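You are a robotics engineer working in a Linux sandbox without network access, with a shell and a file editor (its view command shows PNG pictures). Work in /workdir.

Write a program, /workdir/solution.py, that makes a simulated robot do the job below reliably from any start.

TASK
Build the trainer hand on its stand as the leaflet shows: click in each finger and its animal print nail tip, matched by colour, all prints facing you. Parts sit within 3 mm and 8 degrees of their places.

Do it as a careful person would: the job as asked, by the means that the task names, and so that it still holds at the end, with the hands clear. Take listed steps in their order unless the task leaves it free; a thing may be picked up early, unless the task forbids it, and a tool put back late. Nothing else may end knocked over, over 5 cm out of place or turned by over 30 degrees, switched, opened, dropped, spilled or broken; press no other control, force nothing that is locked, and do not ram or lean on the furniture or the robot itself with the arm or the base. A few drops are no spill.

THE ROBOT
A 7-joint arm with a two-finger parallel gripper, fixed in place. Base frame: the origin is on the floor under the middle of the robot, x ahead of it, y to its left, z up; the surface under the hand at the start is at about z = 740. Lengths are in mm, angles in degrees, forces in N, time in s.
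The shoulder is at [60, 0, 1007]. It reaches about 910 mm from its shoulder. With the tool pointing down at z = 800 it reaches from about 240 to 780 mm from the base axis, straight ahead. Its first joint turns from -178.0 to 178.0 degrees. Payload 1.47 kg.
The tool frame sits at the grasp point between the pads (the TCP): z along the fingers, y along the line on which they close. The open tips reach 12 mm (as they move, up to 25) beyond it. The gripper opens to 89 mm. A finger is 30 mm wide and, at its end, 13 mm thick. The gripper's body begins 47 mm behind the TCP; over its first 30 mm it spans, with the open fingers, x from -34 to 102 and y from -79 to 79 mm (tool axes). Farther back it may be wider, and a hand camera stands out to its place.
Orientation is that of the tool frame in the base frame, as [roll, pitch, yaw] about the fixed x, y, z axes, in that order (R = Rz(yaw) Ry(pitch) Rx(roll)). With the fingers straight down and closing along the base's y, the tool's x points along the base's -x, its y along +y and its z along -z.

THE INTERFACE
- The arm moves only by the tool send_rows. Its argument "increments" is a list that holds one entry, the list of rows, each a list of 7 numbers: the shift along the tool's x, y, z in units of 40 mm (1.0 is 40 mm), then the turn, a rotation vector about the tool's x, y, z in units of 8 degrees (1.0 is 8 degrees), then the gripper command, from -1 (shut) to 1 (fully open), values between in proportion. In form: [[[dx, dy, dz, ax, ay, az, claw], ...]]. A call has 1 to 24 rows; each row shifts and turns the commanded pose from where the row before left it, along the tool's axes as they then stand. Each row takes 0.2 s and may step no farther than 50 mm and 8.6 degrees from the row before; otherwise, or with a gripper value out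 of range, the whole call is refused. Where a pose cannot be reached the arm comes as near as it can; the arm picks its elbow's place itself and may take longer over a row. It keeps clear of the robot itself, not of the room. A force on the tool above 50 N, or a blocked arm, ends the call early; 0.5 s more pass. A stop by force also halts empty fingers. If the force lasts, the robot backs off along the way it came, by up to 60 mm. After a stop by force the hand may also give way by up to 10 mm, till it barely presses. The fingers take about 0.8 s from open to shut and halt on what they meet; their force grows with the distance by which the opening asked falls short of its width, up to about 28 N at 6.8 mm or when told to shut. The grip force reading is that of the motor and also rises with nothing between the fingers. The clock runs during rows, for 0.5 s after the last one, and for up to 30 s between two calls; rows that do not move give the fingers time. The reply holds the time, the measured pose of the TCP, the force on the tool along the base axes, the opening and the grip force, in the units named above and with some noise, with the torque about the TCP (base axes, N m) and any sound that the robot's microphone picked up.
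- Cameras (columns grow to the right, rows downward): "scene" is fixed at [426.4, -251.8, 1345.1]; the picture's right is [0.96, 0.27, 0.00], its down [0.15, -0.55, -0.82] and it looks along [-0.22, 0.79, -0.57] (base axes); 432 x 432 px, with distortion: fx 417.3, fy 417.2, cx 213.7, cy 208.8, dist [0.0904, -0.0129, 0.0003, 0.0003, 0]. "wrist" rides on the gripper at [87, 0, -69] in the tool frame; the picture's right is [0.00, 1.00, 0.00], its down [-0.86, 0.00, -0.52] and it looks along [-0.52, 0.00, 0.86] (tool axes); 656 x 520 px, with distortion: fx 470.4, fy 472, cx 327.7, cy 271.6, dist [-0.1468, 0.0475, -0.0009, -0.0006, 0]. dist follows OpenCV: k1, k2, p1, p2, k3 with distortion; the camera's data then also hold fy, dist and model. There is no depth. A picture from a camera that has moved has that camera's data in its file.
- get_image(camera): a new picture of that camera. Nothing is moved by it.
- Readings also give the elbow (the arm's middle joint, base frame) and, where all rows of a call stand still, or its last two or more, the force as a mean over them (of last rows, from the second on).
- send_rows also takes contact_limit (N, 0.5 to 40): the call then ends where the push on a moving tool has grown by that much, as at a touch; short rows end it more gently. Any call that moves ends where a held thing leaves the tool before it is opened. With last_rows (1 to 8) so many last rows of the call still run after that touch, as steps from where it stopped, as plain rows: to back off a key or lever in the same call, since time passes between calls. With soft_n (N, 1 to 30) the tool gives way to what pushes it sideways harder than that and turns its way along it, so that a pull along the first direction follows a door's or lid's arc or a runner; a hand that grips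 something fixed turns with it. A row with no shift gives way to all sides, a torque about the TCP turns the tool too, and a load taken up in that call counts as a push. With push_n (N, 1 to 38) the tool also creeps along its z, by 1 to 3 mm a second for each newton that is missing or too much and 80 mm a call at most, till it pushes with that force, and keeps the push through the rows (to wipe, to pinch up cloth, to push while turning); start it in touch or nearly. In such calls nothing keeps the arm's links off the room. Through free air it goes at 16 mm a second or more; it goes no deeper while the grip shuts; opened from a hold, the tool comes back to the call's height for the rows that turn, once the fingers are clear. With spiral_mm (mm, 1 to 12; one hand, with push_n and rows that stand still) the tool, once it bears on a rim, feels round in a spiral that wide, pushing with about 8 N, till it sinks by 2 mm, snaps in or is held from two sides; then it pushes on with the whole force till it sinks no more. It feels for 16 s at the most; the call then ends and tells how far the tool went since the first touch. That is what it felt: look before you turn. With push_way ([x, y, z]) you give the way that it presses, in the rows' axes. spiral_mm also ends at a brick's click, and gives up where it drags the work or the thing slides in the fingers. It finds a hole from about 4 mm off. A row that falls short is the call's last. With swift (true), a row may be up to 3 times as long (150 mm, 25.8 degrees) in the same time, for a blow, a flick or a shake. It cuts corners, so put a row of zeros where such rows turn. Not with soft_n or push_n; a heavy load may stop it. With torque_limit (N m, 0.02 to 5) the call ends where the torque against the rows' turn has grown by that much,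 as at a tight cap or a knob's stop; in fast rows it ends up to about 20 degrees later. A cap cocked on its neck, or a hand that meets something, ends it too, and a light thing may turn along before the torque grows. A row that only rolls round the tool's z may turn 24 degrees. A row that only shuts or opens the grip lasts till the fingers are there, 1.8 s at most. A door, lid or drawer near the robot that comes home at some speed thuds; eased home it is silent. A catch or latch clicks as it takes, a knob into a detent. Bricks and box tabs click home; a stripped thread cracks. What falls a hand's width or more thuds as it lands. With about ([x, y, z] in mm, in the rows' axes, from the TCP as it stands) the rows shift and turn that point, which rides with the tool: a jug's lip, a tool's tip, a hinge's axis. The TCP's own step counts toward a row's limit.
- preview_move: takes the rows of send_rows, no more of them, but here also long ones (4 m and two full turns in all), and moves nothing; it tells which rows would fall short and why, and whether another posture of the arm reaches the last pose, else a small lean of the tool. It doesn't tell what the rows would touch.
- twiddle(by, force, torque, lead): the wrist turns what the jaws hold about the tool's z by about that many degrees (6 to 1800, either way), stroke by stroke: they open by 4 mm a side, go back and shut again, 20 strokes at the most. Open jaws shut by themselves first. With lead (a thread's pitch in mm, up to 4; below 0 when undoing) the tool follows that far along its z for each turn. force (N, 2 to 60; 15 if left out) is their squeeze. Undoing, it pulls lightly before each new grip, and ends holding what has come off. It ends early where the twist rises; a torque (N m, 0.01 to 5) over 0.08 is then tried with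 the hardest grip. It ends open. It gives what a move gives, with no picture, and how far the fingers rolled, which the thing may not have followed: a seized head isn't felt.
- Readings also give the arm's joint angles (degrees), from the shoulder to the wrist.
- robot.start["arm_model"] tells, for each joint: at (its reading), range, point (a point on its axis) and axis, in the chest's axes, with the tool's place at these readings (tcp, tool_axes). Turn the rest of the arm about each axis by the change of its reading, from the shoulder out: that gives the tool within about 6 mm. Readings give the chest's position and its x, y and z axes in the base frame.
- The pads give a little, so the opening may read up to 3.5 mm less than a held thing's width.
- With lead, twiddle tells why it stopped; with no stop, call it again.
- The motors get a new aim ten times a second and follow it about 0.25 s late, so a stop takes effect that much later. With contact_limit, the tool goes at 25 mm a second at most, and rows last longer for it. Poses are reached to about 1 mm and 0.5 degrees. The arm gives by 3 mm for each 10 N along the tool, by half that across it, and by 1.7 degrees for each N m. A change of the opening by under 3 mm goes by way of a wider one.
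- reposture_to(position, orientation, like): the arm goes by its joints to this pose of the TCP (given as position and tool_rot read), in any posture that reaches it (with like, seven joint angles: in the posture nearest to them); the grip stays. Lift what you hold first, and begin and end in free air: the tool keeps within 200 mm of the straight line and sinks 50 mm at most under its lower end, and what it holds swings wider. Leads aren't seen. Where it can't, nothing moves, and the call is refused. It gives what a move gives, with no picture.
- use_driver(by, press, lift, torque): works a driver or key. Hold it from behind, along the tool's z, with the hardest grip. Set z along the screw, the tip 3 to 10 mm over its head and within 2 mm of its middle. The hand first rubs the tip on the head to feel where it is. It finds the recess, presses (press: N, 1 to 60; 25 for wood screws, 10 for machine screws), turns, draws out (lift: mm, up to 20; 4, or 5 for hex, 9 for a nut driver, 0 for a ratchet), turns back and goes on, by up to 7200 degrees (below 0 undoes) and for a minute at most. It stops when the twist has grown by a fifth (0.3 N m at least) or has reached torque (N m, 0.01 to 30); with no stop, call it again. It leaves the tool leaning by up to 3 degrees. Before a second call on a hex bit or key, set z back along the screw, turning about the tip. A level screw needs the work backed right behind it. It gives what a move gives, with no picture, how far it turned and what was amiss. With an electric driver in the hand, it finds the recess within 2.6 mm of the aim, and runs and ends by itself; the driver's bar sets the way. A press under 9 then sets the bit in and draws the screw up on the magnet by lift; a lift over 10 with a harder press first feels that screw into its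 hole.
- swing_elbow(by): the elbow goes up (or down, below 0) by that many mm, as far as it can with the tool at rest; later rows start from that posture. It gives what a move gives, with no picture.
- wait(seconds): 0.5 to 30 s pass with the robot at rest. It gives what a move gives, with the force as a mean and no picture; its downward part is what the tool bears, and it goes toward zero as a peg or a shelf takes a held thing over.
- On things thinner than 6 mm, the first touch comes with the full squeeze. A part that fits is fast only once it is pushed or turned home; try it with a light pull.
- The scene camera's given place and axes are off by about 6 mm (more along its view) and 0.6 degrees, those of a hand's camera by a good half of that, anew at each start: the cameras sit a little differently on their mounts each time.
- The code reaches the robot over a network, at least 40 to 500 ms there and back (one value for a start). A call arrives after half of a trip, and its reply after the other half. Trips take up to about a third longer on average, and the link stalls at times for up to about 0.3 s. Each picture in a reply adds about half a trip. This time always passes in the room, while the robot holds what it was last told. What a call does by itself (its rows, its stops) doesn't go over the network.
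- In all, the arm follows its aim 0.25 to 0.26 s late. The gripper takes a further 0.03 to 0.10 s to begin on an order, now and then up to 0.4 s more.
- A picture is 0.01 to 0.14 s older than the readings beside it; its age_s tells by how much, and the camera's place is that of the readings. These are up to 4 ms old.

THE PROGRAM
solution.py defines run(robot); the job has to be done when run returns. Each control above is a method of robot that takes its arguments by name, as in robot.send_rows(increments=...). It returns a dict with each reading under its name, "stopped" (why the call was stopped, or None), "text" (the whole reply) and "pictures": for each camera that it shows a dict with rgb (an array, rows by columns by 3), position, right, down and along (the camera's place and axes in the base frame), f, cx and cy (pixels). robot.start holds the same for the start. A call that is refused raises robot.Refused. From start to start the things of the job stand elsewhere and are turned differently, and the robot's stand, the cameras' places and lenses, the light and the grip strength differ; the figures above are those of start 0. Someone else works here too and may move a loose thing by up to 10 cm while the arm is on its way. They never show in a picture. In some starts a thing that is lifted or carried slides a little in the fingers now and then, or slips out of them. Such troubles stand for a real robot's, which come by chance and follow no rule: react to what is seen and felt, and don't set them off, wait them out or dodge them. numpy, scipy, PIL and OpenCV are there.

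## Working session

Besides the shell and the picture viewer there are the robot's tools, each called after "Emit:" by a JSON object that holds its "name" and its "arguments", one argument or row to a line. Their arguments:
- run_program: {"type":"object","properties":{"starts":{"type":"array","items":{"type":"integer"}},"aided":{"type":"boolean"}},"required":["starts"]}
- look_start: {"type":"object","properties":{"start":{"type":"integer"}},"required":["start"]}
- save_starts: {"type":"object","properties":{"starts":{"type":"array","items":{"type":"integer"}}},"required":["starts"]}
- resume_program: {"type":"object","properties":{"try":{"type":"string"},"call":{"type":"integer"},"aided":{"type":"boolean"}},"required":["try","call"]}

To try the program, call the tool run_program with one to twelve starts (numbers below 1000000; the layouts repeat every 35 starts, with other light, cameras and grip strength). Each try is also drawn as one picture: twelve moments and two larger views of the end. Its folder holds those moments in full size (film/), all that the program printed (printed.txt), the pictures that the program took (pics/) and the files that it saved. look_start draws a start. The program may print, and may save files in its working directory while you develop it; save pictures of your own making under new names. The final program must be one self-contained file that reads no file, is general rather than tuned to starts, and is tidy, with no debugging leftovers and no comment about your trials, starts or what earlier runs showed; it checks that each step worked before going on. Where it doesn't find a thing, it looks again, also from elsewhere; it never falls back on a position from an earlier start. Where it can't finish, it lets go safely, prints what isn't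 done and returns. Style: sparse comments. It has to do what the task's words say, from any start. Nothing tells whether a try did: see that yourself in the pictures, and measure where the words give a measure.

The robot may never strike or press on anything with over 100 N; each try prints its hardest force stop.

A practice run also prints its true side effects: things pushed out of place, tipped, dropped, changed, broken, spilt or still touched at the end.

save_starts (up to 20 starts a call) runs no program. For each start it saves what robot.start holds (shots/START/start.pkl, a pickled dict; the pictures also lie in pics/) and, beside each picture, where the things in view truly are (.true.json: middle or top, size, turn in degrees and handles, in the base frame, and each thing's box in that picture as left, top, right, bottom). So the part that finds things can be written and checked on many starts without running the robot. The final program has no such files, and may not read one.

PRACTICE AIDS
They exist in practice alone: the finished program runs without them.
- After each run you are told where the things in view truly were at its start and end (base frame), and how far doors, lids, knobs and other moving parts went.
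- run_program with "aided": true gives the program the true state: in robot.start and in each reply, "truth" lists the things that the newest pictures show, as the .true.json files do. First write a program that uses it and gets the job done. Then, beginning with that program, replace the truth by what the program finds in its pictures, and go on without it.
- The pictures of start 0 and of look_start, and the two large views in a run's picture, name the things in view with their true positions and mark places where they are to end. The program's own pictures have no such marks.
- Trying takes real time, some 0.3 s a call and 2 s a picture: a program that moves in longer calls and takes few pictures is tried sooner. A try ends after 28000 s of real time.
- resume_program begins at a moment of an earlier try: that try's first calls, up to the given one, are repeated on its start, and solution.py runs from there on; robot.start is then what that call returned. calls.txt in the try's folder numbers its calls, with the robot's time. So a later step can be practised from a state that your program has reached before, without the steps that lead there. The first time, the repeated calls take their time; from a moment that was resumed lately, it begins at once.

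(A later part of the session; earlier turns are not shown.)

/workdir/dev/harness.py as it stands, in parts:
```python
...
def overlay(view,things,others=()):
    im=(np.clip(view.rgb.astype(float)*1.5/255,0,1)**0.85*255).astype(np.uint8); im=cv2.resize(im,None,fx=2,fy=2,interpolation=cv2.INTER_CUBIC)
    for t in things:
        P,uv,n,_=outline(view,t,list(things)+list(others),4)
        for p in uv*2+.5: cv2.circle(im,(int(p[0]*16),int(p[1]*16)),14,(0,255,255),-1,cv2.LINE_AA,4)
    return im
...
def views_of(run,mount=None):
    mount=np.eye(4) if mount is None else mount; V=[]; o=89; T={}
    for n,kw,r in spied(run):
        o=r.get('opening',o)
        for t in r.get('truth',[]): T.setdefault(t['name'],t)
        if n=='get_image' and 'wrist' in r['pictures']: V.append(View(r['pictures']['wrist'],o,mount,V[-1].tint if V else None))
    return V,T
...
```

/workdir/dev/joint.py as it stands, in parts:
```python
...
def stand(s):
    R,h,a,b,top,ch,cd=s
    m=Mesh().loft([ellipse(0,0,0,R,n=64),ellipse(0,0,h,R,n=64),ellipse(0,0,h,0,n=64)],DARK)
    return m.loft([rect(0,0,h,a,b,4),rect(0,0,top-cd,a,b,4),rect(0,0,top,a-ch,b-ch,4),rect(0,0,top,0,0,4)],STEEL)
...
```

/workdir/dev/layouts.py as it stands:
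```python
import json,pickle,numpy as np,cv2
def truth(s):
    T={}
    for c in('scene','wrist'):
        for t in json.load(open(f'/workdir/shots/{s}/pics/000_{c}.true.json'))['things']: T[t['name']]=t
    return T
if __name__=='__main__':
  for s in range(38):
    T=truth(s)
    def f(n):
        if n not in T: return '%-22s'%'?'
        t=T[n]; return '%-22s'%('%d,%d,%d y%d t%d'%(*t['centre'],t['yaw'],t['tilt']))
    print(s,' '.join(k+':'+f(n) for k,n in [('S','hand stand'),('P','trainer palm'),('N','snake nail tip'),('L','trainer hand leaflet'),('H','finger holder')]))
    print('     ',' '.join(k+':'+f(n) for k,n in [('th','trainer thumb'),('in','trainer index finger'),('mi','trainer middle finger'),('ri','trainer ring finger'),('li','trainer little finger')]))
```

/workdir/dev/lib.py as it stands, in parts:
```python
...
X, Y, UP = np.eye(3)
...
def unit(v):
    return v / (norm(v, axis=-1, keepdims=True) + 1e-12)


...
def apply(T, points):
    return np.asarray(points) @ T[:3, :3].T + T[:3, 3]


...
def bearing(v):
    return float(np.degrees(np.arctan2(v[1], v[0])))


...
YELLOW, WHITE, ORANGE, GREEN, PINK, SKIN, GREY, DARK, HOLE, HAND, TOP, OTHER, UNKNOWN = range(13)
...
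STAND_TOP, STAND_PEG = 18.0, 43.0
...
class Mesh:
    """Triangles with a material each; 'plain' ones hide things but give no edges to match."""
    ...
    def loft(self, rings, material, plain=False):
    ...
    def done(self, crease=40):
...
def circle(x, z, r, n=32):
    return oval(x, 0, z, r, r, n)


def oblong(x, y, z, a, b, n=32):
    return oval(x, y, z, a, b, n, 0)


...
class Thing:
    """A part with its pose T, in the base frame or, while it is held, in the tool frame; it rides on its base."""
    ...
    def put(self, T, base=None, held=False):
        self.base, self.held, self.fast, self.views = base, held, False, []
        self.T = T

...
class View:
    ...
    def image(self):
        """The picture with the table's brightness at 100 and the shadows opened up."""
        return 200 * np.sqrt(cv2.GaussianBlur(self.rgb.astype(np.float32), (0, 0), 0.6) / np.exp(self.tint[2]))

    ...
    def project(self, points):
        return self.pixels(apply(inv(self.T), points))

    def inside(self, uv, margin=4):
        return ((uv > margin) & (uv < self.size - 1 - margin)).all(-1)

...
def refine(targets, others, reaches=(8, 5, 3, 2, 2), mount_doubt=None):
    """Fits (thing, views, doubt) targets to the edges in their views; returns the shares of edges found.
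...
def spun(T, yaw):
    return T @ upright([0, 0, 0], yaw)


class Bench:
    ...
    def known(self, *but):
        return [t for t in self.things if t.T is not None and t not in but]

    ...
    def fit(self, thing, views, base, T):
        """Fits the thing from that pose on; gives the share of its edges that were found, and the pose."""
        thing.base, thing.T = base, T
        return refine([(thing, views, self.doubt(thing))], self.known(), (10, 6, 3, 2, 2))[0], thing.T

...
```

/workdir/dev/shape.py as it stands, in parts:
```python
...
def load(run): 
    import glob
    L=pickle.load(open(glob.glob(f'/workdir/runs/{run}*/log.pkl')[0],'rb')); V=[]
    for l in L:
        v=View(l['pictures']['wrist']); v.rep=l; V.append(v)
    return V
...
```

```bash
cd /workdir/dev; cat harness.py simplan.py mont.py; cat /tmp/sp.sh /tmp/all.sh /tmp/py; python3 layouts.py | cut -c1-220 | head -40
```

```text
from lib import *
import pickle,time,sys
np.set_printoptions(suppress=True,precision=2,linewidth=200)
CAL=pickle.load(open('/workdir/dev/cal.pkl','rb'))
def truth_cloud(T,skip=()):
    C=[]
    for n,t in T.items():
        if any(s in n for s in skip): continue
        h=np.array(t['size'])/2
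        if t['tilt']>30: h=h[[0,2,1]]
        P=box_cloud(-h,h,8 if h.max()<150 else 20)
        if 'leaflet' in n: P=P[P[:,2]<(P[:,1]+h[1])/h[1]*h[2]*1.3-h[2]+15]
        C.append(P@turn(UP,t['yaw']).T+t['centre'])
    return np.vstack(C)
def down(p,yaw): return pose(p,turn(UP,yaw)@np.diag([1.,-1,-1]))
def overlay(view,things,others=()):
    im=(np.clip(view.rgb.astype(float)*1.5/255,0,1)**0.85*255).astype(np.uint8); im=cv2.resize(im,None,fx=2,fy=2,interpolation=cv2.INTER_CUBIC)
    for t in things:
        P,uv,n,_=outline(view,t,list(things)+list(others),4)
        for p in uv*2+.5: cv2.circle(im,(int(p[0]*16),int(p[1]*16)),14,(0,255,255),-1,cv2.LINE_AA,4)
    return im
def brief(A):
    r=A.reply; extra={k:v for k,v in r.items() if k not in('text','pictures','truth','clock','position','tool_rot','force','moment','opening','gripper_force','joint angles','elbow','chest position','chest axes','mean force','arm_model') and v is not None and not k.startswith('joints allow') and not k.startswith('stopped in')}
    extra={k[:40]:str(v)[:(45 if k=='stopped' and 'as much' in v else 200)] for k,v in extra.items()}
    return '%.0fs p%s f%s m%s o%.1f %s'%(r['clock'],r['position'],A.force.round(1),r['moment'],r['opening'],extra)
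class Spy:
    def __init__(s,robot): s._r=robot; s.start=robot.start; s.Refused=robot.Refused; s.n=0; s.f=open('spy.pkl','wb'); s.dump(('start',{},robot.start))
    def dump(s,x):
        r=dict(x[2])
        if 'pictures' in r: r['pictures']={k:dict(p,rgb=cv2.imencode('.png',p['rgb'])[1]) for k,p in r['pictures'].items()}
        pickle.dump((x[0],x[1],r),s.f); s.f.flush()
    def __getattr__(s,n):
        def call(**kw):
            s.n+=1; r=getattr(s._r,n)(**kw); s.dump((n,kw,r)); return r
        return call
def spied(run):
    import glob
    f=open(glob.glob(f'/workdir/runs/{run}*/spy.pkl')[0],'rb'); L=[]
    while True:
        try: L.append(pickle.load(f))
        except Exception: break
        for p in L[-1][2].get('pictures',{}).values(): p['rgb']=cv2.imdecode(p['rgb'],1)
    return L
def tool_of(r): return pose(r['position'],Rotation.from_euler('xyz',r['tool_rot'],degrees=True).as_matrix())
def views_of(run,mount=None):
    mount=np.eye(4) if mount is None else mount; V=[]; o=89; T={}
    for n,kw,r in spied(run):
        o=r.get('opening',o)
        for t in r.get('truth',[]): T.setdefault(t['name'],t)
        if n=='get_image' and 'wrist' in r['pictures']: V.append(View(r['pictures']['wrist'],o,mount,V[-1].tint if V else None))
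    return V,T
def true_things(T):
    out=[]
    def add(n,mesh,Tm,c=None): t=Thing(n,mesh,c); t.T=Tm; out.append(t)
    for n,t in T.items():
        c=np.array(t['centre']); U=upright([*c[:2],740],t['yaw'])
        if n=='hand stand': add(n,stand_mesh(),U)
        if n=='trainer palm': add(n,palm_mesh(),U@pose([14.5,0,0]))
        if n=='finger holder': add(n,holder_mesh(FINGER_HOLDER),U)
        if n=='tip holder': add(n,holder_mesh(TIP_HOLDER),U)
        for i in range(5):
            if n=='trainer '+FINGER_NAMES[i]:
                m=finger_mesh(i); R=turn(UP,t['yaw'])@turn(X,t['tilt'])
                add(n,m,pose(c-R@(m.middle-[0,0,.6]),R),i)
            if n==PRINT_NAMES[i]+' nail tip': add(n,nail_mesh(i),shifted(U,UP*20),i)
    return out
from harness import *
from layouts import truth
import json
class FakeTable: pass
def bench_for(s):
    T={}
    for k in (s,s+35):
        try: T={**truth(k),**T}
        except Exception: pass
    B=Bench(); mi,ri=T['trainer middle finger'],T['trainer ring finger']
    U=lambda t:upright([*t['centre'][:2],740],t['yaw'])
    B.stand.put(U(T['hand stand'])); B.tip_holder.put(U(T['snake nail tip'])); B.finger_holder.put(U(mi)@pose([44.5,0,0]))
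    if 'trainer palm' in T: B.palm.put(U(T['trainer palm'])@pose([14.5,0,0]))
    for i,f in enumerate(B.fingers):
        t=T['trainer '+f.name]
        if t['tilt']<30: f.put(B.finger_holder.T@pose([44.5*[-2,1,-1,2,0][i],0,20]),B.finger_holder)
        else:
            r=f.lying(0 if t['tilt']>80 else 60); A=upright([0,0,740],t['yaw'])@r; f.put(shifted(A,(np.array(t['centre'])-apply(A,f.mesh.middle))*[1,1,0]))
    import glob
    for fn in glob.glob('/tmp/bench_*'):
        if int(fn[:-4].split('start')[1])%35==s and s!=13:
            P,tab,room=pickle.load(open(fn,'rb'))
            for t in B.things[:9]:
                if P[t.name][0] is not None: t.put(P[t.name][0],B.finger_holder if P[t.name][1] else None)
            if '014' in fn:
                for i,n in enumerate(B.nails): n.put(B.tip_holder.T@pose([35.5*[1,-2,2,0,-1][i],0,20]),B.tip_holder)
                B.room=room; return B,tab
    for i,n in enumerate(B.nails): n.put(B.tip_holder.T@pose([35.5*[1,-2,2,0,-1][i],0,20]),B.tip_holder)
    tab=FakeTable(); tab.yaw=-45; back,left=heading(45)[:2],heading(135)[:2]
    d,sd=np.mgrid[372:1000:5,-300:560:5]; tab.xy=d[...,None]*back+sd[...,None]*left; tab.bare=np.ones(d.shape,bool)
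    t=T.get('trainer hand leaflet')
    if t is None:
        far=max((x.cloud[:,:2]@back).max() for x in B.known()); t=dict(centre=[*(back*(far+25+96)+left*(B.finger_holder.T[:2,3]@left)),873],yaw=-45,size=[420,193,265],tilt=0)
    g=np.mgrid[-210:211:10,0:194:10].reshape(2,-1).T
    B.room=apply(upright([*t['centre'][:2],740],t['yaw']),np.c_[g[:,0],g[:,1]-96,np.minimum(20+1.5*g[:,1],270)])
    return B,tab
if __name__=='__main__':
  for s in map(int,sys.argv[1:]):
    B,tab=bench_for(s); kin=Kinematics(pickle.load(open(f'/workdir/shots/{s}/start.pkl','rb')))
    face=(tab.yaw+bearing(B.stand.T[:,3])-90)/2; out=[]; t0=time.time()
    if B.palm.T is None: B.palm.put(upright([100,600,740],0))
    def stuck():
        saved=[(t,t.T,t.base) for t in [B.palm]+B.fingers]; B.palm.put(upright(B.stand.T[:3,3]+UP*18,face)); left=[B.fingers[c] for c in (0,1,4,3,2)]
        while left:
            p=next((p for p in left if Planner(B,tab,kin,p).plan([(B.palm,B.palm.T@pose(SOCKETS[p.colour]))],p.T)),None)
            if p is None: break
            p.put(B.palm.T@pose(SOCKETS[p.colour]),B.palm); left.remove(p)
        for t,T,b in saved: t.put(T,b)
        return left
    for _ in range(6):
        for p in stuck():
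            P=Planner(B,tab,kin,p); moves=P.plan(B.holes(p,(0,180)),p.T)
            if not moves: continue
            g,b,T=moves[0]; e=g.cost+P.effort(p.T,g)+P.effort(T,g); p.put(T,b)
            out.append('[%s:%s%s%d/%.0f]'%(p.name[:2],'H' if b else 'S','E' if g.width>50 else '',round(np.degrees(np.arccos(-g.T[2,2]))),e)); break
        else: break
    for group in ([B.palm],[B.fingers[c] for c in (0,1,4,3,2)],[B.nails[c] for c in (0,4,1,3,2)]):
      while group:
        for p in group:
            base,seat=B.home(p)
            if p is B.palm and abs(wrap(bearing(base.T[:,0])-face))>90: seat=spun(seat,180)
            P=Planner(B,tab,kin,p); moves=P.plan([(base,base.T@seat)],p.T)
            if moves: break
        else: out.append('FAIL:'+','.join(p.name[:2] for p in group)); [p.put(B.home(p)[0].T@B.home(p)[1],B.home(p)[0]) for p in group]; break
        txt=''
        for g,b,T in moves:
            e=g.cost+P.effort(p.T,g)+P.effort(T,g)
            txt+='%s%s%d/%.0f '%('.' if b is base else 'H' if b else 'S','E' if g.width>50 else '',round(np.degrees(np.arccos(-g.T[2,2]))),e); p.put(T,b)
        if p is B.palm: B.stand.put(upright(B.stand.T[:3,3],face)); seat=B.home(p)[1]
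        p.put(base.T@seat,base); group.remove(p)
        if len(moves)>1 or e>2 or p in B.fingers: out.append('%s:%s'%(p.name[:2],txt))
    print(s,' '.join(out),'%.0fs'%(time.time()-t0),flush=True)
import pickle,numpy as np,cv2,sys
def mont(ims,cols,fn,gain=1.6,flip=True):
    ims=[(i[::-1,::-1] if flip else i) for i in ims]
    while len(ims)%cols: ims.append(np.zeros_like(ims[0]))
    M=np.vstack([np.hstack(ims[r:r+cols]) for r in range(0,len(ims),cols)])
    M=(np.clip(M.astype(float)*gain/255,0,1)**0.85*255).astype(np.uint8)
    cv2.imwrite(fn,M[...,::-1])
def crop(im,c,h,w,z):
    p=np.pad(im,((400,400),(400,400),(0,0)))
    x,y=int(c[0])+400,int(c[1])+400
    return cv2.resize(p[y-h//2:y+h//2,x-w//2:x+w//2],None,fx=z,fy=z,interpolation=cv2.INTER_CUBIC)
(/tmp/py simplan.py $(seq 0 17) > /tmp/o1.txt 2>&1 & /tmp/py simplan.py $(seq 18 34) > /tmp/o2.txt 2>&1; wait); cat /tmp/o1.txt /tmp/o2.txt
(/tmp/py /tmp/d1.py 11 13 15 17 24 32 4 5 35 36 > /tmp/o1.txt &  /tmp/py /tmp/d1.py 37 38 41 42 47 51 55 61 65 66 > /tmp/o2.txt; wait); python3 /tmp/sum.py
#!/bin/bash
cd /workdir/dev; PYTHONPATH=/workdir/dev:$PYTHONPATH OMP_NUM_THREADS=1 OPENBLAS_NUM_THREADS=1 exec python3 "$@"
0 S:167,460,761 y116 t0    P:74,641,802 y92 t0      N:360,268,771 y-69 t0    L:?                      H:288,614,750 y-45 t0   
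      th:270,367,750 y159 t95   in:423,571,750 y-68 t92   mi:257,645,789 y-45 t0    ri:351,551,786 y-45 t0    li:242,559,749 y-121 t91 
1 S:246,430,761 y-45 t0    P:105,552,802 y-65 t0    N:422,262,771 y-85 t0    L:434,711,873 y-46 t0    H:330,612,750 y-45 t0   
      th:138,389,750 y142 t95   in:337,477,750 y-53 t92   mi:299,643,789 y-45 t0    ri:393,549,786 y-45 t0    li:294,509,749 y48 t95   
2 S:279,500,761 y-132 t0   P:221,689,802 y-83 t0    N:458,363,771 y-46 t0    L:?                      H:?                     
      th:511,513,750 y-124 t95  in:352,593,750 y-39 t92   mi:363,680,789 y-45 t0    ri:457,586,786 y-45 t0    li:480,695,749 y122 t91  
3 S:332,391,761 y-121 t0   P:232,564,802 y-54 t0    N:438,181,771 y-34 t0    L:?                      H:395,508,750 y-45 t0   
      th:563,357,750 y66 t95    in:533,493,750 y-45 t92   mi:363,539,789 y-45 t0    ri:457,445,786 y-45 t0    li:452,577,749 y-86 t91  
4 S:267,500,761 y68 t0     P:154,615,802 y8 t0      N:456,361,771 y-56 t0    L:?                      H:?                     
      th:306,768,750 y44 t95    in:447,622,750 y-152 t92  mi:277,677,789 y-42 t0    ri:376,587,786 y-42 t0    li:343,703,748 y7 t100   
5 S:331,274,761 y-47 t0    P:291,417,802 y35 t0     N:450,148,771 y-47 t0    L:?                      H:371,570,750 y-57 t0   
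      th:201,352,750 y84 t95    in:394,535,785 y-57 t0    mi:346,607,789 y-57 t0    ri:419,496,786 y-57 t0    li:411,572,749 y17 t91   
6 S:249,513,761 y126 t0    P:131,650,802 y116 t0    N:393,323,771 y-67 t0    L:?                      H:?                     
      th:319,575,753 y103 t68   in:390,660,750 y-153 t92  mi:292,681,789 y-45 t0    ri:387,586,786 y-45 t0    li:327,646,778 y-45 t0   
7 S:358,376,761 y24 t0     P:143,541,802 y91 t0     N:495,210,771 y-14 t0    L:?                      H:?                     
      th:262,571,750 y-169 t95  in:522,467,750 y-139 t92  mi:363,539,789 y-45 t0    ri:457,445,786 y-45 t0    li:378,650,749 y135 t91  
8 S:295,373,761 y-46 t0    P:229,489,802 y46 t0     N:501,333,771 y-62 t0    L:?                      H:?                     
      th:145,376,750 y156 t95   in:344,466,750 y61 t92    mi:328,574,789 y-45 t0    ri:422,480,786 y-45 t0    li:444,559,749 y-87 t91  
9 S:218,399,761 y131 t0    P:119,570,802 y-30 t0    N:366,227,771 y-60 t0    L:591,627,873 y-44 t0    H:326,463,750 y-38 t0   
      th:235,655,750 y31 t95    in:374,483,750 y-136 t92  mi:291,490,789 y-38 t0    ri:396,408,786 y-38 t0    li:305,627,749 y174 t91  
10 S:277,368,761 y0 t0      P:89,532,802 y-71 t0     N:449,203,771 y-45 t0    L:?                      H:374,541,750 y-41 t0   
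      th:537,384,750 y145 t95   in:426,591,750 y-142 t92  mi:341,570,789 y-41 t0    ri:441,483,786 y-41 t0    li:209,453,748 y130 t100 
11 S:280,440,761 y23 t0     P:240,648,802 y37 t0     N:478,323,771 y-61 t0    L:?                      H:?                     
      th:134,491,749 y-34 t100  in:422,485,750 y-142 t92  mi:412,605,789 y-34 t0    ri:522,530,786 y-34 t0    li:323,572,749 y-130 t91 
12 S:259,314,761 y117 t0    P:154,624,802 y-103 t0   N:506,268,771 y-35 t0    L:?                      H:359,472,750 y-45 t0   
      th:188,447,749 y-40 t100  in:442,498,750 y-178 t92  mi:328,504,789 y-45 t0    ri:422,410,786 y-45 t0    li:386,364,749 y-140 t91 
13 S:235,319,761 y-64 t0    P:192,493,802 y139 t0    N:388,214,771 y-58 t0    L:?                      H:324,508,750 y-45 t0   
      th:122,381,750 y40 t95    in:286,435,750 y130 t92   mi:292,539,789 y-45 t0    ri:387,445,786 y-45 t0    li:320,584,749 y-133 t91 
14 S:330,402,761 y-53 t0    P:190,564,802 y114 t0    N:493,249,771 y-57 t0    L:?                      H:460,568,750 y-51 t0   
      th:283,593,750 y-69 t95   in:487,536,785 y-51 t0    mi:432,603,789 y-51 t0    ri:516,500,786 y-51 t0    li:340,548,749 y-81 t91  
15 S:323,464,761 y44 t0     P:161,623,802 y-175 t0   N:528,496,771 y-34 t0    L:?                      H:?                     
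      th:213,759,749 y-161 t100 in:337,724,750 y-138 t92  mi:298,646,789 y-43 t0    ri:395,555,786 y-43 t0    li:446,719,749 y-118 t95 
16 S:317,491,761 y-41 t0    P:440,312,802 y13 t0     N:567,333,771 y-46 t0    L:?                      H:430,614,750 y-45 t0   
      th:414,554,750 y-161 t95  in:306,662,750 y65 t92    mi:399,645,789 y-45 t0    ri:493,551,786 y-45 t0    li:364,589,749 y-4 t91   
17 S:198,376,761 y43 t0     P:21,620,802 y-42 t0     N:303,236,771 y-69 t0    L:?                      H:?                     
      th:31,435,750 y-78 t95    in:284,455,750 y61 t92    mi:257,574,789 y-45 t0    ri:351,480,786 y-45 t0    li:302,601,749 y-151 t91 
18 S:402,421,761 y-54 t0    P:?                      N:594,306,771 y-19 t0    L:?                      H:474,537,750 y-54 t0   
      th:305,602,749 y141 t100  in:543,590,750 y-155 t92  mi:448,572,789 y-54 t0    ri:526,465,786 y-54 t0    li:368,663,749 y14 t91   
19 S:310,378,761 y48 t0     P:142,609,802 y-36 t0    N:532,345,771 y-15 t0    L:?                      H:359,543,750 y-45 t0   
      th:177,438,749 y-148 t100 in:245,488,750 y50 t92    mi:328,574,789 y-45 t0    ri:422,480,786 y-45 t0    li:465,521,749 y-148 t91 
```

```bash
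cd /workdir/runs/015_start0; /tmp/py -c "
import cv2,numpy as np
ims=[cv2.imread('/workdir/runs/015_start0/o%03d.jpg'%n) for n in (54,57,60,64,68,20)]
cv2.imwrite('/tmp/m.jpg',np.vstack([np.hstack(ims[:3]),np.hstack(ims[3:])]))
"
```

```text
(no output)
```

View /tmp/m.jpg

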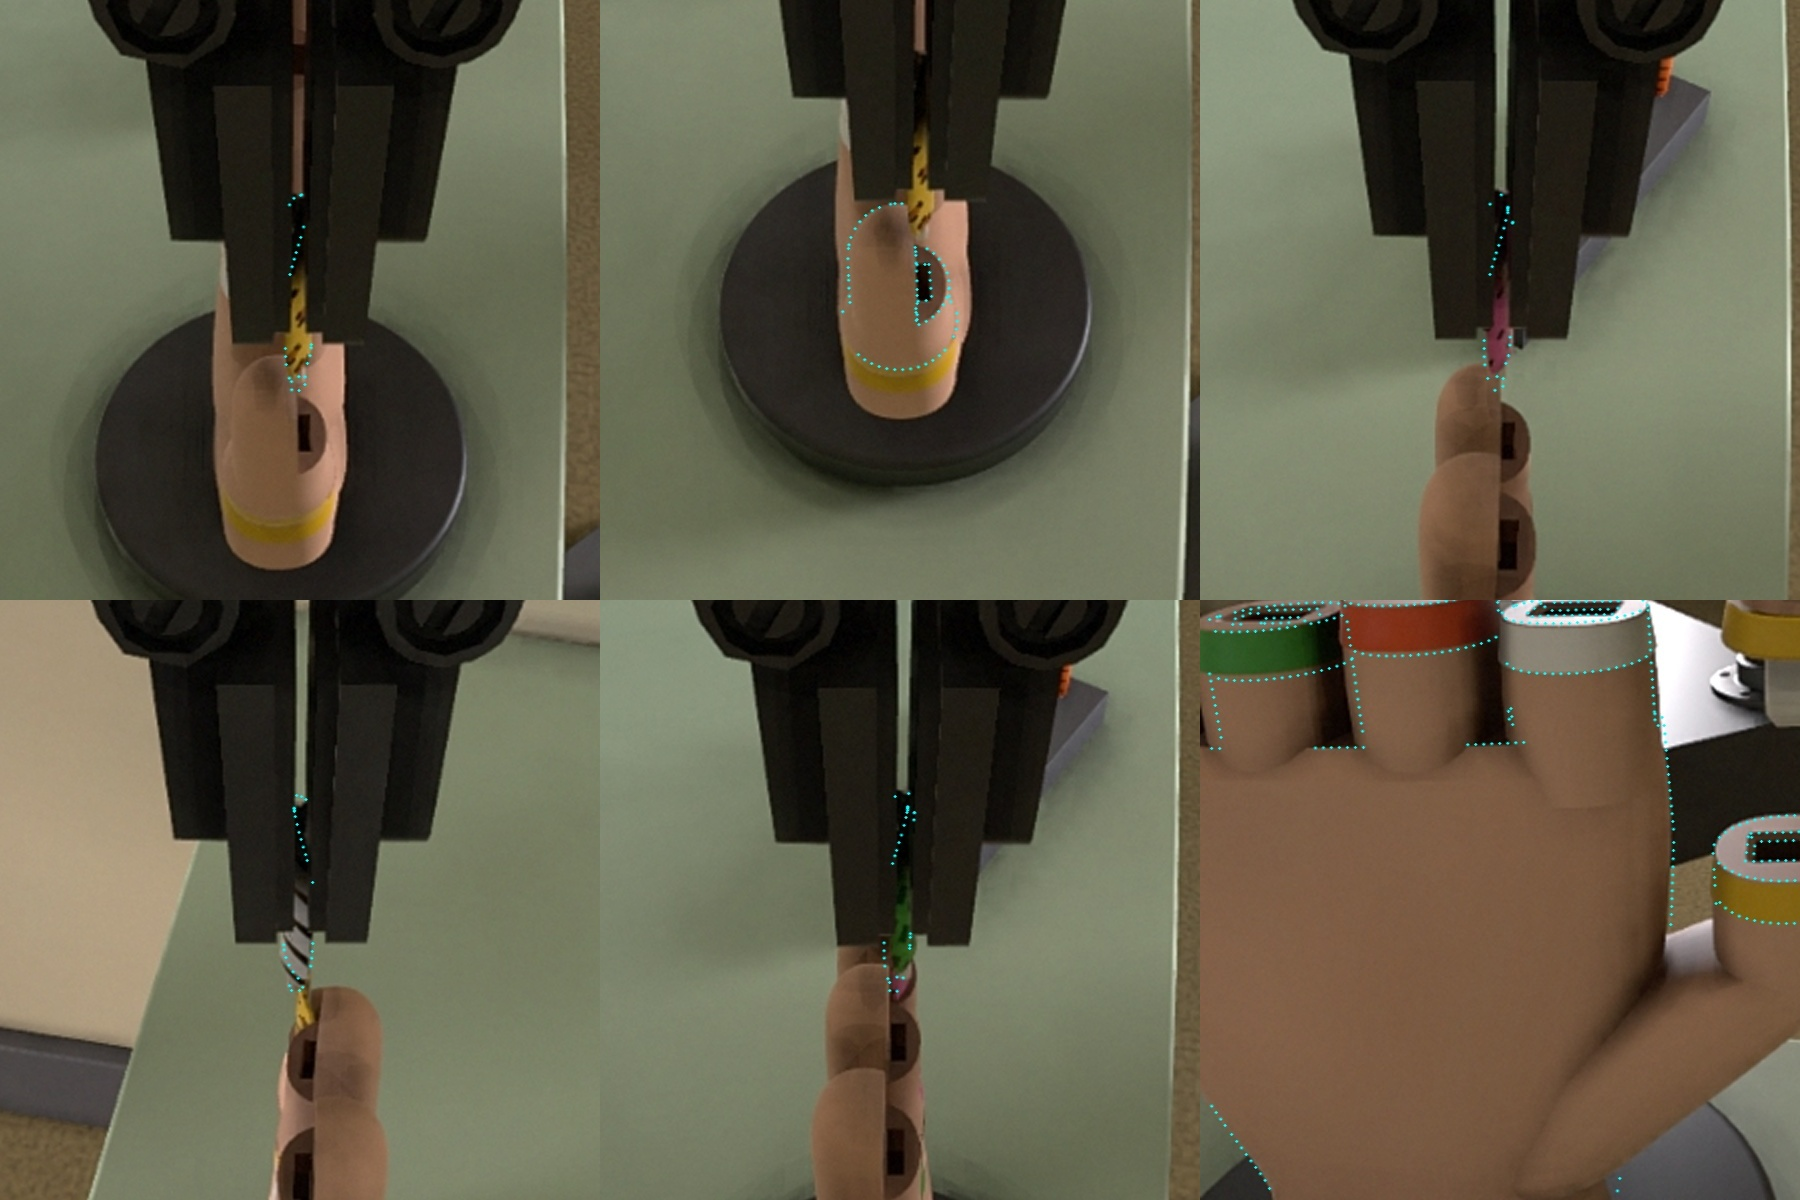

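```bash
cd /workdir/runs; cut -c1-200 015_start8/out.txt | head -50; echo; grep -n "little" 015_start14/out.txt | cut -c1-200 | head -12; tail -12 015_start14/out.txt | cut -c1-200; cat 015_start0/printed.txt | tail -20; cat /tmp/d3.py
```

```text
SURVEY  @0s call 0
   locate stand ('[293 372 761]', -98, '[-0.00 -0.00 1.00]', None)
   locate finger holder ('[357 543 750]', -45, '[-0.00 0.00 1.00]', None)
   locate tip holder ('[501 332 750]', -61, '[0.00 -0.00 1.00]', None)
   locate palm ('[229 488 802]', 46, '[-0.00 0.00 1.00]', None)
   locate thumb ('[144 374 750]', 156, '[-0.02 0.99 -0.13]', None)
   locate middle finger ('[327 573 790]', -45, '[-0.00 0.00 1.00]', 'finger holder')
   locate ring finger ('[421 480 787]', -46, '[0.00 0.00 1.00]', 'finger holder')
   locate little finger ('[443 558 749]', -86, '[-0.03 1.00 -0.03]', None)
   locate index finger ('[344 464 749]', 62, '[0.03 1.00 -0.07]', None)
   see#1 stand 0.80 d[0.5 0.3 -0.6] r[0.0 0.0 0.6] 
   see#2 tip holder 0.92 d[-0.7 -0.2 -0.4] r[-0.0 -0.0 -0.1] 
   locate leopard nail tip ('[518 301 770]', -62, '[-0.01 0.00 1.00]', 'tip holder')
   locate zebra nail tip False
   locate tiger nail tip ('[535 270 770]', -62, '[0.00 -0.00 1.00]', 'tip holder')
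   locate snake nail tip ('[501 332 770]', -62, '[-0.00 -0.00 1.00]', 'tip holder')
   locate cheetah nail tip ('[484 363 770]', -62, '[-0.01 0.01 1.00]', 'tip holder')
 plan palm ['stand t0 w24 c0.0'] 0.0s
TAKE palm @52s call 16
   see#3 palm 0.67 d[0.1 0.3 -0.5] r[0.0 0.0 0.0] 
      {'contact_limit': 3} dz0.7 62s p[240.1, 499.3, 859.5] f[ 0.5 -0.2  0.4] m[-0.02, 0.0, 0.01] o43.4 {}
      {} dz-0.9 68s p[239.7, 499.0, 856.9] f[-0.  -0.4  0.2] m[-0.05, 0.01, -0.04] o25.5 {}
PLACE palm stand @70s call 28
   see#4 palm 0.57 d[-0.4 -0.4 -0.2] r[0.2 -0.1 0.0] held
   see#5 stand 0.92 d[0.3 -0.5 -0.2] r[-0.0 0.0 -0.1] 
      {'contact_limit': 3} dz28.0 83s p[294.5, 371.4, 899.3] f[-0.4 -0.8 -1.4] m[0.0, 0.0, 0.0] o25.5 {'stopped': 'stopped in row 3: the force on the tool chang'}
      {'push_n': 8, 'spiral_mm': 3} dz1.0 100s p[296.1, 370.2, 900.3] f[-0.4  0.   6. ] m[0.03, 0.39, 0.07] o25.4 {'the tool went since the first touch': '[1.9, -2.1, 1.1]'}
      {'push_n': 1} dz0.6 102s p[298.2, 367.5, 900.9] f[-1.3  0.4  0.5] m[-0.14, 0.06, 0.0] o25.4 {}
  !! TROUBLE the palm did not go in 102s p[298.2, 367.5, 900.9] f[-1.3  0.4  0.5] m[-0.14, 0.06, 0.0] o25.4 {}
PLACE palm stand @104s call 42
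   see#6 palm 0.58 d[1.2 -0.4 0.8] r[-0.7 1.8 0.0] held
   see#7 stand 0.95 d[-0.3 0.0 -0.3] r[-0.0 0.0 -0.3] 
      {'contact_limit': 3} dz28.4 110s p[294.5, 372.4, 900.7] f[ 0.5  0.4 -0.4] m[-0.09, -0.09, 0.01] o25.4 {'stopped': 'stopped in row 3: the force on the tool chang'}
      {'push_n': 8, 'spiral_mm': 3} dz1.1 127s p[296.7, 372.1, 901.8] f[-0.6  0.1  5.9] m[0.15, 0.42, 0.0] o25.0 {'the tool went since the first touch': '[1.7, -1.9, 1.3]'}
      {'push_n': 1} dz0.5 129s p[297.4, 369.2, 902.3] f[-2.1  0.6  1.1] m[0.0, 0.0, -0.01] o25.0 {}
  !! TROUBLE the palm did not go in 129s p[297.4, 369.2, 902.3] f[-2.1  0.6  1.1] m[0.0, 0.0, -0.01] o25.0 {}
PLACE palm stand @131s call 51
   see#8 palm 0.58 d[0.7 -0.5 1.0] r[-0.9 1.0 0.1] held
   see#9 stand 0.92 d[0.2 -0.2 0.0] r[-0.0 0.0 -0.1] 
      {'contact_limit': 3} dz28.4 140s p[294.3, 371.5, 902.0] f[ 0.1 -0.2 -2.5] m[-0.01, 0.01, 0.02] o25.0 {'stopped': 'stopped in row 3: the force on the tool chang'}
      {'push_n': 8, 'spiral_mm': 3} dz0.9 157s p[295.2, 375.1, 902.9] f[0.  0.1 6. ] m[0.05, 0.32, 0.02] o24.5 {'the tool went since the first touch': '[0.4, 2.0, 1.2]'}
      {'push_n': 1} dz0.3 158s p[295.8, 372.3, 903.2] f[-1.8  0.8  0.7] m[0.04, 0.23, -0.02] o24.5 {}
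  !! TROUBLE the palm did not go in 158s p[295.8, 372.3, 903.2] f[-1.8  0.8  0.7] m[0.04, 0.23, -0.02] o24.5 {}
PLACE palm stand @160s call 63
   see#10 palm 0.58 d[-0.6 -0.1 1.5] r[-0.1 -1.5 -0.1] held
   see#11 stand 0.92 d[0.0 0.1 -0.1] r[-0.0 0.0 0.3] 
      {'contact_limit': 3} dz28.9 165s p[294.3, 371.9, 903.6] f[ 0.2  0.2 -1.8] m[-0.04, -0.01, 0.01] o24.5 {'stopped': 'stopped in row 3: the force on the tool chang'}
      {'push_n': 8, 'spiral_mm': 3} dz0.5 182s p[293.6, 375.6, 904.1] f[0.1 0.  5.9] m[-0.08, -0.05, -0.04] o24.5 {'the tool went since the first touch': '[-0.9, 2.4, 0.6]'}
      {'push_n': 1} dz0.2 184s p[293.0, 373.6, 904.3] f[1.3 0.5 1.4] m[0.01, -0.19, 0.02] o24.5 {}
  !! TROUBLE the palm did not go in 184s p[293.0, 373.6, 904.3] f[1.3 0.5 1.4] m[0.01, -0.19, 0.02] o24.5 {}

9:   locate little finger ('[341 549 749]', -81, '[-0.04 1.00 -0.03]', None)
48: plan little finger ['palm t41 w18 c0.0'] 0.4s
49:TAKE little finger @152s call 84
51: plan little finger ['palm t41 w18 c0.0'] 0.6s
52:TAKE little finger @155s call 86
54: plan little finger ['palm t41 w18 c0.0'] 0.6s
55:TAKE little finger @155s call 86
57: plan little finger ['palm t41 w18 c0.0'] 0.4s
58:TAKE little finger @155s call 86
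60: plan little finger ['palm t41 w18 c0.0'] 0.6s
61:TAKE little finger @155s call 86
63: plan little finger ['palm t41 w18 c0.0'] 0.6s
TAKE little finger @155s call 86
  !! TROUBLE the arm did not get there 155s p[306.6, 431.9, 1047.1] f[ 0.3 -1.2 -0.2] m[-0.01, 0.01, 0.03] o37.7 {}
 plan little finger ['palm t41 w18 c0.0'] 0.5s
TAKE little finger @155s call 86
  !! TROUBLE the arm did not get there 155s p[306.6, 431.9, 1047.1] f[ 0.3 -1.2 -0.2] m[-0.01, 0.01, 0.03] o37.7 {}
 plan little finger ['palm t41 w18 c0.0'] 0.6s
TAKE little finger @155s call 86
  !! TROUBLE the arm did not get there 155s p[306.6, 431.9, 1047.1] f[ 0.3 -1.2 -0.2] m[-0.01, 0.01, 0.03] o37.7 {}
 plan little finger ['palm t41 w18 c0.0'] 0.6s
TAKE little finger @155s call 86
  !! TROUBLE the arm did not get there 155s p[306.6, 431.9, 1047.1] f[ 0.3 -1.2 -0.2] m[-0.01, 0.01, 0.03] o37.7 {}
END real 215s cpu 58s
Setback: the palm is not where it was
Setback: the palm is not where it was
Setback: the palm is not where it was
Setback: the palm is not where it was
Setback: the middle finger slipped out
Setback: the leopard nail tip is not where it was
Setback: the leopard nail tip is not where it was
Setback: the snake nail tip is not where it was
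Setback: the snake nail tip is not where it was
Setback: the snake nail tip is not where it was
Setback: the snake nail tip is not where it was
Setback: the snake nail tip is not where it was
Setback: the snake nail tip is not where it was
from simplan import *
import collections
def why(P,T,g):
    tool=T@g.T; above=shifted(tool,UP*HOVER); k=P.kin
    if tool[2,2]>-.2: return 'up'
    r=max(norm(k.wrist(tool)),norm(k.wrist(above)))
    if r>REACH: return 'reach'
    h=hand_heights(tool,g.width)
    if h[:2].min()<1.2: return 'jawlow'
    if h[2:].min()<4.5: return 'low%d'%h.argmin()
    for t in P.bench.known(P.part)+[None]:
        c=t.cloud if t else P.bench.room
        for hh in (0,20,45):
            if hand_gap(shifted(tool,UP*hh),min(g.width+7,89),c,8)<1.5:
                m,hf=hand_boxes(min(g.width+7,89)); Q=(c-tool[:3,3]-UP*hh)@tool[:3,:3]
                return 'hit %s box%d'%(t.name[:8] if t else 'room',np.argmin([norm(np.maximum(abs(Q-a)-b,0),axis=1).min() for a,b in zip(m,hf)]))
    Q=k.postures(tool)
    if not Q: return 'noposture'
    if max(k.links_gap(q,P.cloud) for q in Q)<=8: return 'links'
    return 'ok' if P.effort(T,g)<99 else 'above'
def tau(g): return round(np.degrees(np.arccos(-g.T[2,2])))
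if __name__=='__main__':
  for s,c in [(2,0),(4,0),(5,4),(15,4),(28,0),(29,4),(31,1)]:
    B,tab=bench_for(s); kin=Kinematics(pickle.load(open(f'/workdir/shots/{s}/start.pkl','rb')))
    face=(tab.yaw+bearing(B.stand.T[:,3])-90)/2; B.stand.put(upright(B.stand.T[:3,3],face)); B.palm.put(B.stand.T@pose([0,0,18]),B.stand)
    for k in range(5):
        if k!=c: B.fingers[k].put(B.palm.T@pose(SOCKETS[k]),B.palm)
    p=B.fingers[c]; P=Planner(B,tab,kin,p); G=grasps_for(B,p,p.T)
    print(s,p.name,len(G),'start',dict(collections.Counter(why(P,p.T,g) for g in G[120:])))
    print('   goal',dict(collections.Counter(why(P,B.palm.T@pose(SOCKETS[c]),g) for g in G[:120])))
    for h,T in B.holes(p)[::2]:
        print('   hole r%d'%norm((T[:3,3]-kin.shoulder)[:2]),[(tau(g),why(P,spun(T,180),g)) for g in G[120:127]], dict(collections.Counter(why(P,spun(T,180),g) for g in G[:120])).get('ok'))
```

```bash
cd /workdir/dev; cat > /tmp/a1.py <<'E'
from harness import *
P,tab,room,mount=pickle.load(open('/workdir/runs/015_start8/bench1.pkl','rb'))
V,_=views_of('015_start8',mount)
B=Bench()
for t in B.things[:9]: t.put(P[t.name][0])
T0=B.stand.T
ims=[]
for y in range(0,180,30):
    s,T=B.fit(B.stand,[V[5]],None,spun(T0,y)); print(y,round(s,3),round(bearing(T[:,0])))
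    im=overlay(V[5],[B.stand],B.known()); c=(V[5].project(apply(T,UP*35))*2).astype(int)
    ims.append(cv2.resize(im[c[1]-90:c[1]+90,c[0]-90:c[0]+90][::-1,::-1,::-1],None,fx=2,fy=2))
cv2.imwrite('/tmp/m.jpg',np.vstack([np.hstack(ims[:3]),np.hstack(ims[3:])]))
E
/tmp/py /tmp/a1.py
```

```text
0 0.774 -97
30 0.792 -67
60 0.814 -38
90 0.807 -8
120 0.807 21
150 0.786 53
```

View /tmp/m.jpg

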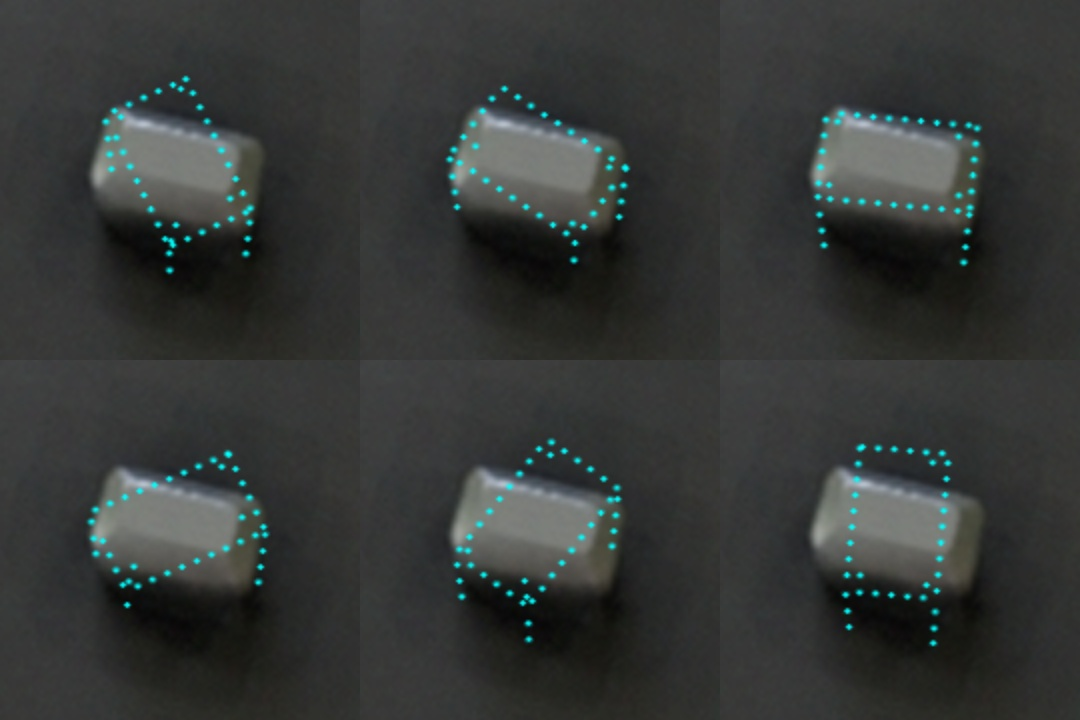

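```bash
cd /workdir/dev; cat collect.py | head -40; cat > /tmp/a2.py <<'E'
from harness import *
import lib
def stand_mesh2():
    disc = [circle(0, z, r, 64) for z, r in ((0, 60), (STAND_TOP - 2, 60), (STAND_TOP, 58), (STAND_TOP, 0))]
    peg = [(STAND_TOP, 9.15, 5.4), (STAND_PEG - 2, 9.15, 5.4), (STAND_PEG, 6.85, 3.1), (STAND_PEG, 0, 0)]
    return Mesh().loft(disc, DARK,True).loft([oblong(0, 0, *ring, 4) for ring in peg], GREY).done(47)
peg=Thing('peg',stand_mesh2()); ims=[]
for run in('015_start8','015_start0','015_start14'):
    P,tab,room,mount=pickle.load(open(f'/workdir/runs/{run}/bench1.pkl','rb'))
    V,_=views_of(run,mount)
    out=[]
    for y in range(0,180,30):
        peg.put(spun(P['stand'][0],y)); s=refine([(peg,[V[5]],np.array([2,2,.3,.1,.1,20]))],[],(6,4,3,2,2))[0]; out.append((round(s,2),round(bearing(peg.T[:,0])%180,1),peg.T))
    print([o[:2] for o in out]); peg.put(max(out,key=lambda o:o[0])[2]); print(peg.T[:3,3]-P['stand'][0][:3,3])
    im=overlay(V[5],[peg]); c=(V[5].project(apply(peg.T,UP*35))*2).astype(int)
    ims.append(cv2.resize(im[c[1]-90:c[1]+90,c[0]-90:c[0]+90][::-1,::-1,::-1],None,fx=2,fy=2))
cv2.imwrite('/tmp/m.jpg',np.hstack(ims))
E
/tmp/py /tmp/a2.py
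```

```text
from arm import *
import pickle,time
np.set_printoptions(suppress=True,precision=2,linewidth=200)
def truth_cloud(T):
    C=[]
    for n,t in T.items():
        h=np.array(t['size'])/2
        if t['tilt']>30: h=h[[0,2,1]]
        X=box_cloud(-h,h,8 if h.max()<150 else 20)
        if 'leaflet' in n: X=X[X[:,2]<(X[:,1]+h[1])/h[1]*h[2]*1.3-h[2]+15]
        C.append(X@rz(t['yaw']).T+t['centre'])
    return np.vstack(C)
def run(robot,close=True):
    t0=time.time()
    A=Arm(robot); T={t['name']:t for t in robot.start['truth']}
    def visit(G,tag):
        cloud=truth_cloud(T); Q=A.kin.postures(G)
        if not Q or hand_gap(G,89,cloud)<10 or arm_gap(A.kin,Q[0],cloud)<10: return False
        t=time.time(); path=A.route(G,cloud); t=time.time()-t
        if path is None: print('no route',tag); return False
        ok=A.follow(path+[G]*2)
        print(tag,len(path),ok,'%.2f'%t,np.degrees(Q[0]).round(),A.last['joint angles'],A.T[:3,3]-G[:3,3])
        A.picture(); A.log[-1]['tag']=tag
        T.update({t['name']:t for t in A.log[-1]['truth']})
        return True
    for az in (20,45,70,92):
        visit(looking(heading(az)*560+[0,0,TABLE],az+180,88,450),('survey',az))
    if close:
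      for n in ['trainer palm','hand stand','trainer thumb','trainer index finger','trainer little finger','trainer middle finger','trainer ring finger','snake nail tip']:
        t=T[n]; c=np.array(t['centre']); 
        if 'palm' in n: c=c+[0,0,40]
        if 'stand' in n: c=c+[0,0,10]
        for az in (t['yaw']+np.arange(0,360,90 if 'stand' in n or 'nail' in n or 'middle' in n or 'ring' in n else 60)):
            for el in (35,50,65,80):
                if 'palm' in n and az%120>60 and el<60: continue
                if visit(looking(c,az,el,185 if 'palm' in n else 140),(n,az,el)): break
    print('wall',time.time()-t0,A.last['clock'],time.time())
    pickle.dump(A.log,open('log.pkl','wb'))
[(np.float64(0.44), 83.6), (np.float64(0.59), 119.7), (np.float64(0.61), 135.5), (np.float64(0.55), 165.6), (np.float64(0.48), 18.5), (np.float64(0.25), 56.8)]
[ 0.35  0.06 -0.  ]
[(np.float64(0.73), 116.0), (np.float64(0.48), 143.4), (np.float64(0.37), 1.2), (np.float64(0.41), 32.7), (np.float64(0.52), 54.1), (np.float64(0.45), 97.4)]
[ 1.09  1.58 -0.02]
[(np.float64(0.7), 127.6), (np.float64(0.46), 159.8), (np.float64(0.35), 10.6), (np.float64(0.45), 46.8), (np.float64(0.4), 68.4), (np.float64(0.45), 99.0)]
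[ 1.12  0.45 -0.01]
```

```bash
cd /workdir/dev; cat /tmp/d1.py | head -40; ls /workdir/runs/013_start11 /workdir/runs/014_start35 | head -30; cat > /tmp/a2.py <<'E'
from harness import *
import glob
def peg_yaw(view,T):
    xy=np.mgrid[-15:15.1:0.5,-15:15.1:0.5].reshape(2,-1).T
    u,v=np.clip(view.project(np.c_[xy,np.full(len(xy),STAND_PEG-2)]+T[:3,3])+0.5,0,view.size-1).astype(int).T
    light=view.image[v,u].sum(1); dark,bright=np.percentile(light,[40,90])
    w=np.clip((light-dark)/(bright-dark)*4-1,0,1)
    return bearing(np.linalg.eigh(np.cov(xy.T,aweights=w))[1][:,1]),np.average(xy,0,w),w.sum()/4,w.reshape(61,61)
ims=[]
for run,tr in(('015_start8',-46),('015_start0',116),('015_start14',-53)):
    P,tab,room,mount=pickle.load(open(f'/workdir/runs/{run}/bench1.pkl','rb'))
    V,_=views_of(run,mount)
    for v in V[:6]:
        T=P['stand'][0]
        if not v.inside(v.project(T[:3,3]),30): continue
        y,c,a,w=peg_yaw(v,T); el=np.degrees(np.arcsin(unit(v.T[:3,3]-T[:3,3]-UP*41)[2]))
        print(run,round(el),'err %.1f'%((y-tr+90)%180-90),c,a); ims.append(cv2.resize(w*255,None,fx=3,fy=3))
cv2.imwrite('/tmp/m.jpg',np.hstack(ims))
E
/tmp/py /tmp/a2.py
```

```text
from harness import *
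import glob,os
L=pickle.load(open('/workdir/dev/labels.pkl','rb'))
runs=[r for r in L if len(sys.argv)<2 or any(r.endswith('start'+a) for a in sys.argv[1:])]
for run in runs:
    t0=time.time(); V,T=views_of(run+'/../'+run); V=V[:5 if run[2]=='4' else 3]
    B=Bench(); B.calibrate(V); tab=Table(V); print(run,'table',round(tab.yaw,1),len(tab.spots),'%.1fs'%(time.time()-t0))
    for t in B.things[:9]:
        t0=time.time(); ok=B.locate(t,V,tab.spots); t1=time.time()
        Tt=[v for k,v in L[run][1].items() if k.endswith(t.name)]
        e=untwist(inv(Tt[0])@t.T).round(0).astype(int).tolist() if ok and Tt else None
        print('  %-18s'%t.name,e,'%.1fs'%(t1-t0),[(round(float(B.inspect(t,V)),2),0)] if ok else [])
        if t in(B.finger_holder,B.fingers[1]): B.calibrate(V)
    room=tab.obstacles(V,B.known())
    pickle.dump(({t.name:(t.T,t.base and t.base.name) for t in B.things},tab,room),open('/tmp/bench_%s.pkl'%run,'wb'))
/workdir/runs/013_start11:
calls.txt
film
film.png
out.txt
pics
printed.txt
solution.py
spy.pkl

/workdir/runs/014_start35:
calls.txt
film
film.png
out.txt
pics
printed.txt
solution.py
spy.pkl
015_start8 63 err -39.8 [-10.95  -6.1 ] 162.4594638009466
015_start8 77 err -0.5 [ 0.41 -0.73] 218.67596669351877
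015_start8 71 err -0.1 [ 1.06 -0.82] 256.8246635930417
015_start8 76 err 3.1 [ 0.53 -0.67] 188.42074812682364
015_start8 72 err 0.9 [ 1.04 -0.07] 206.27517952480036
015_start0 81 err 0.8 [-0.17  1.09] 217.09386943502835
015_start0 63 err -29.0 [4.95 0.38] 352.2761362112884
015_start0 53 err 3.0 [ 0.93 -0.97] 268.1996250865717
015_start0 82 err 7.1 [ 0.71 -0.13] 239.28502003630558
015_start0 73 err 1.7 [0.77 0.56] 215.28164195866896
015_start14 62 err 72.2 [-1.85  0.09] 513.4291037563434
015_start14 83 err 2.6 [0.7  0.23] 211.63845548044208
015_start14 60 err 57.5 [ 0.56 -8.45] 403.87237033271185
015_start14 71 err 1.7 [ 1.05 -0.83] 238.8469398321011
015_start14 75 err -0.7 [-0.44 -0.09] 219.16647109142212
015_start14 72 err 2.9 [0.46 0.16] 198.20057797269635[ WARN:0@4.623] global loadsave.cpp:1063 imwrite_ Unsupported depth image for selected encoder is fallbacked to CV_8U.
```

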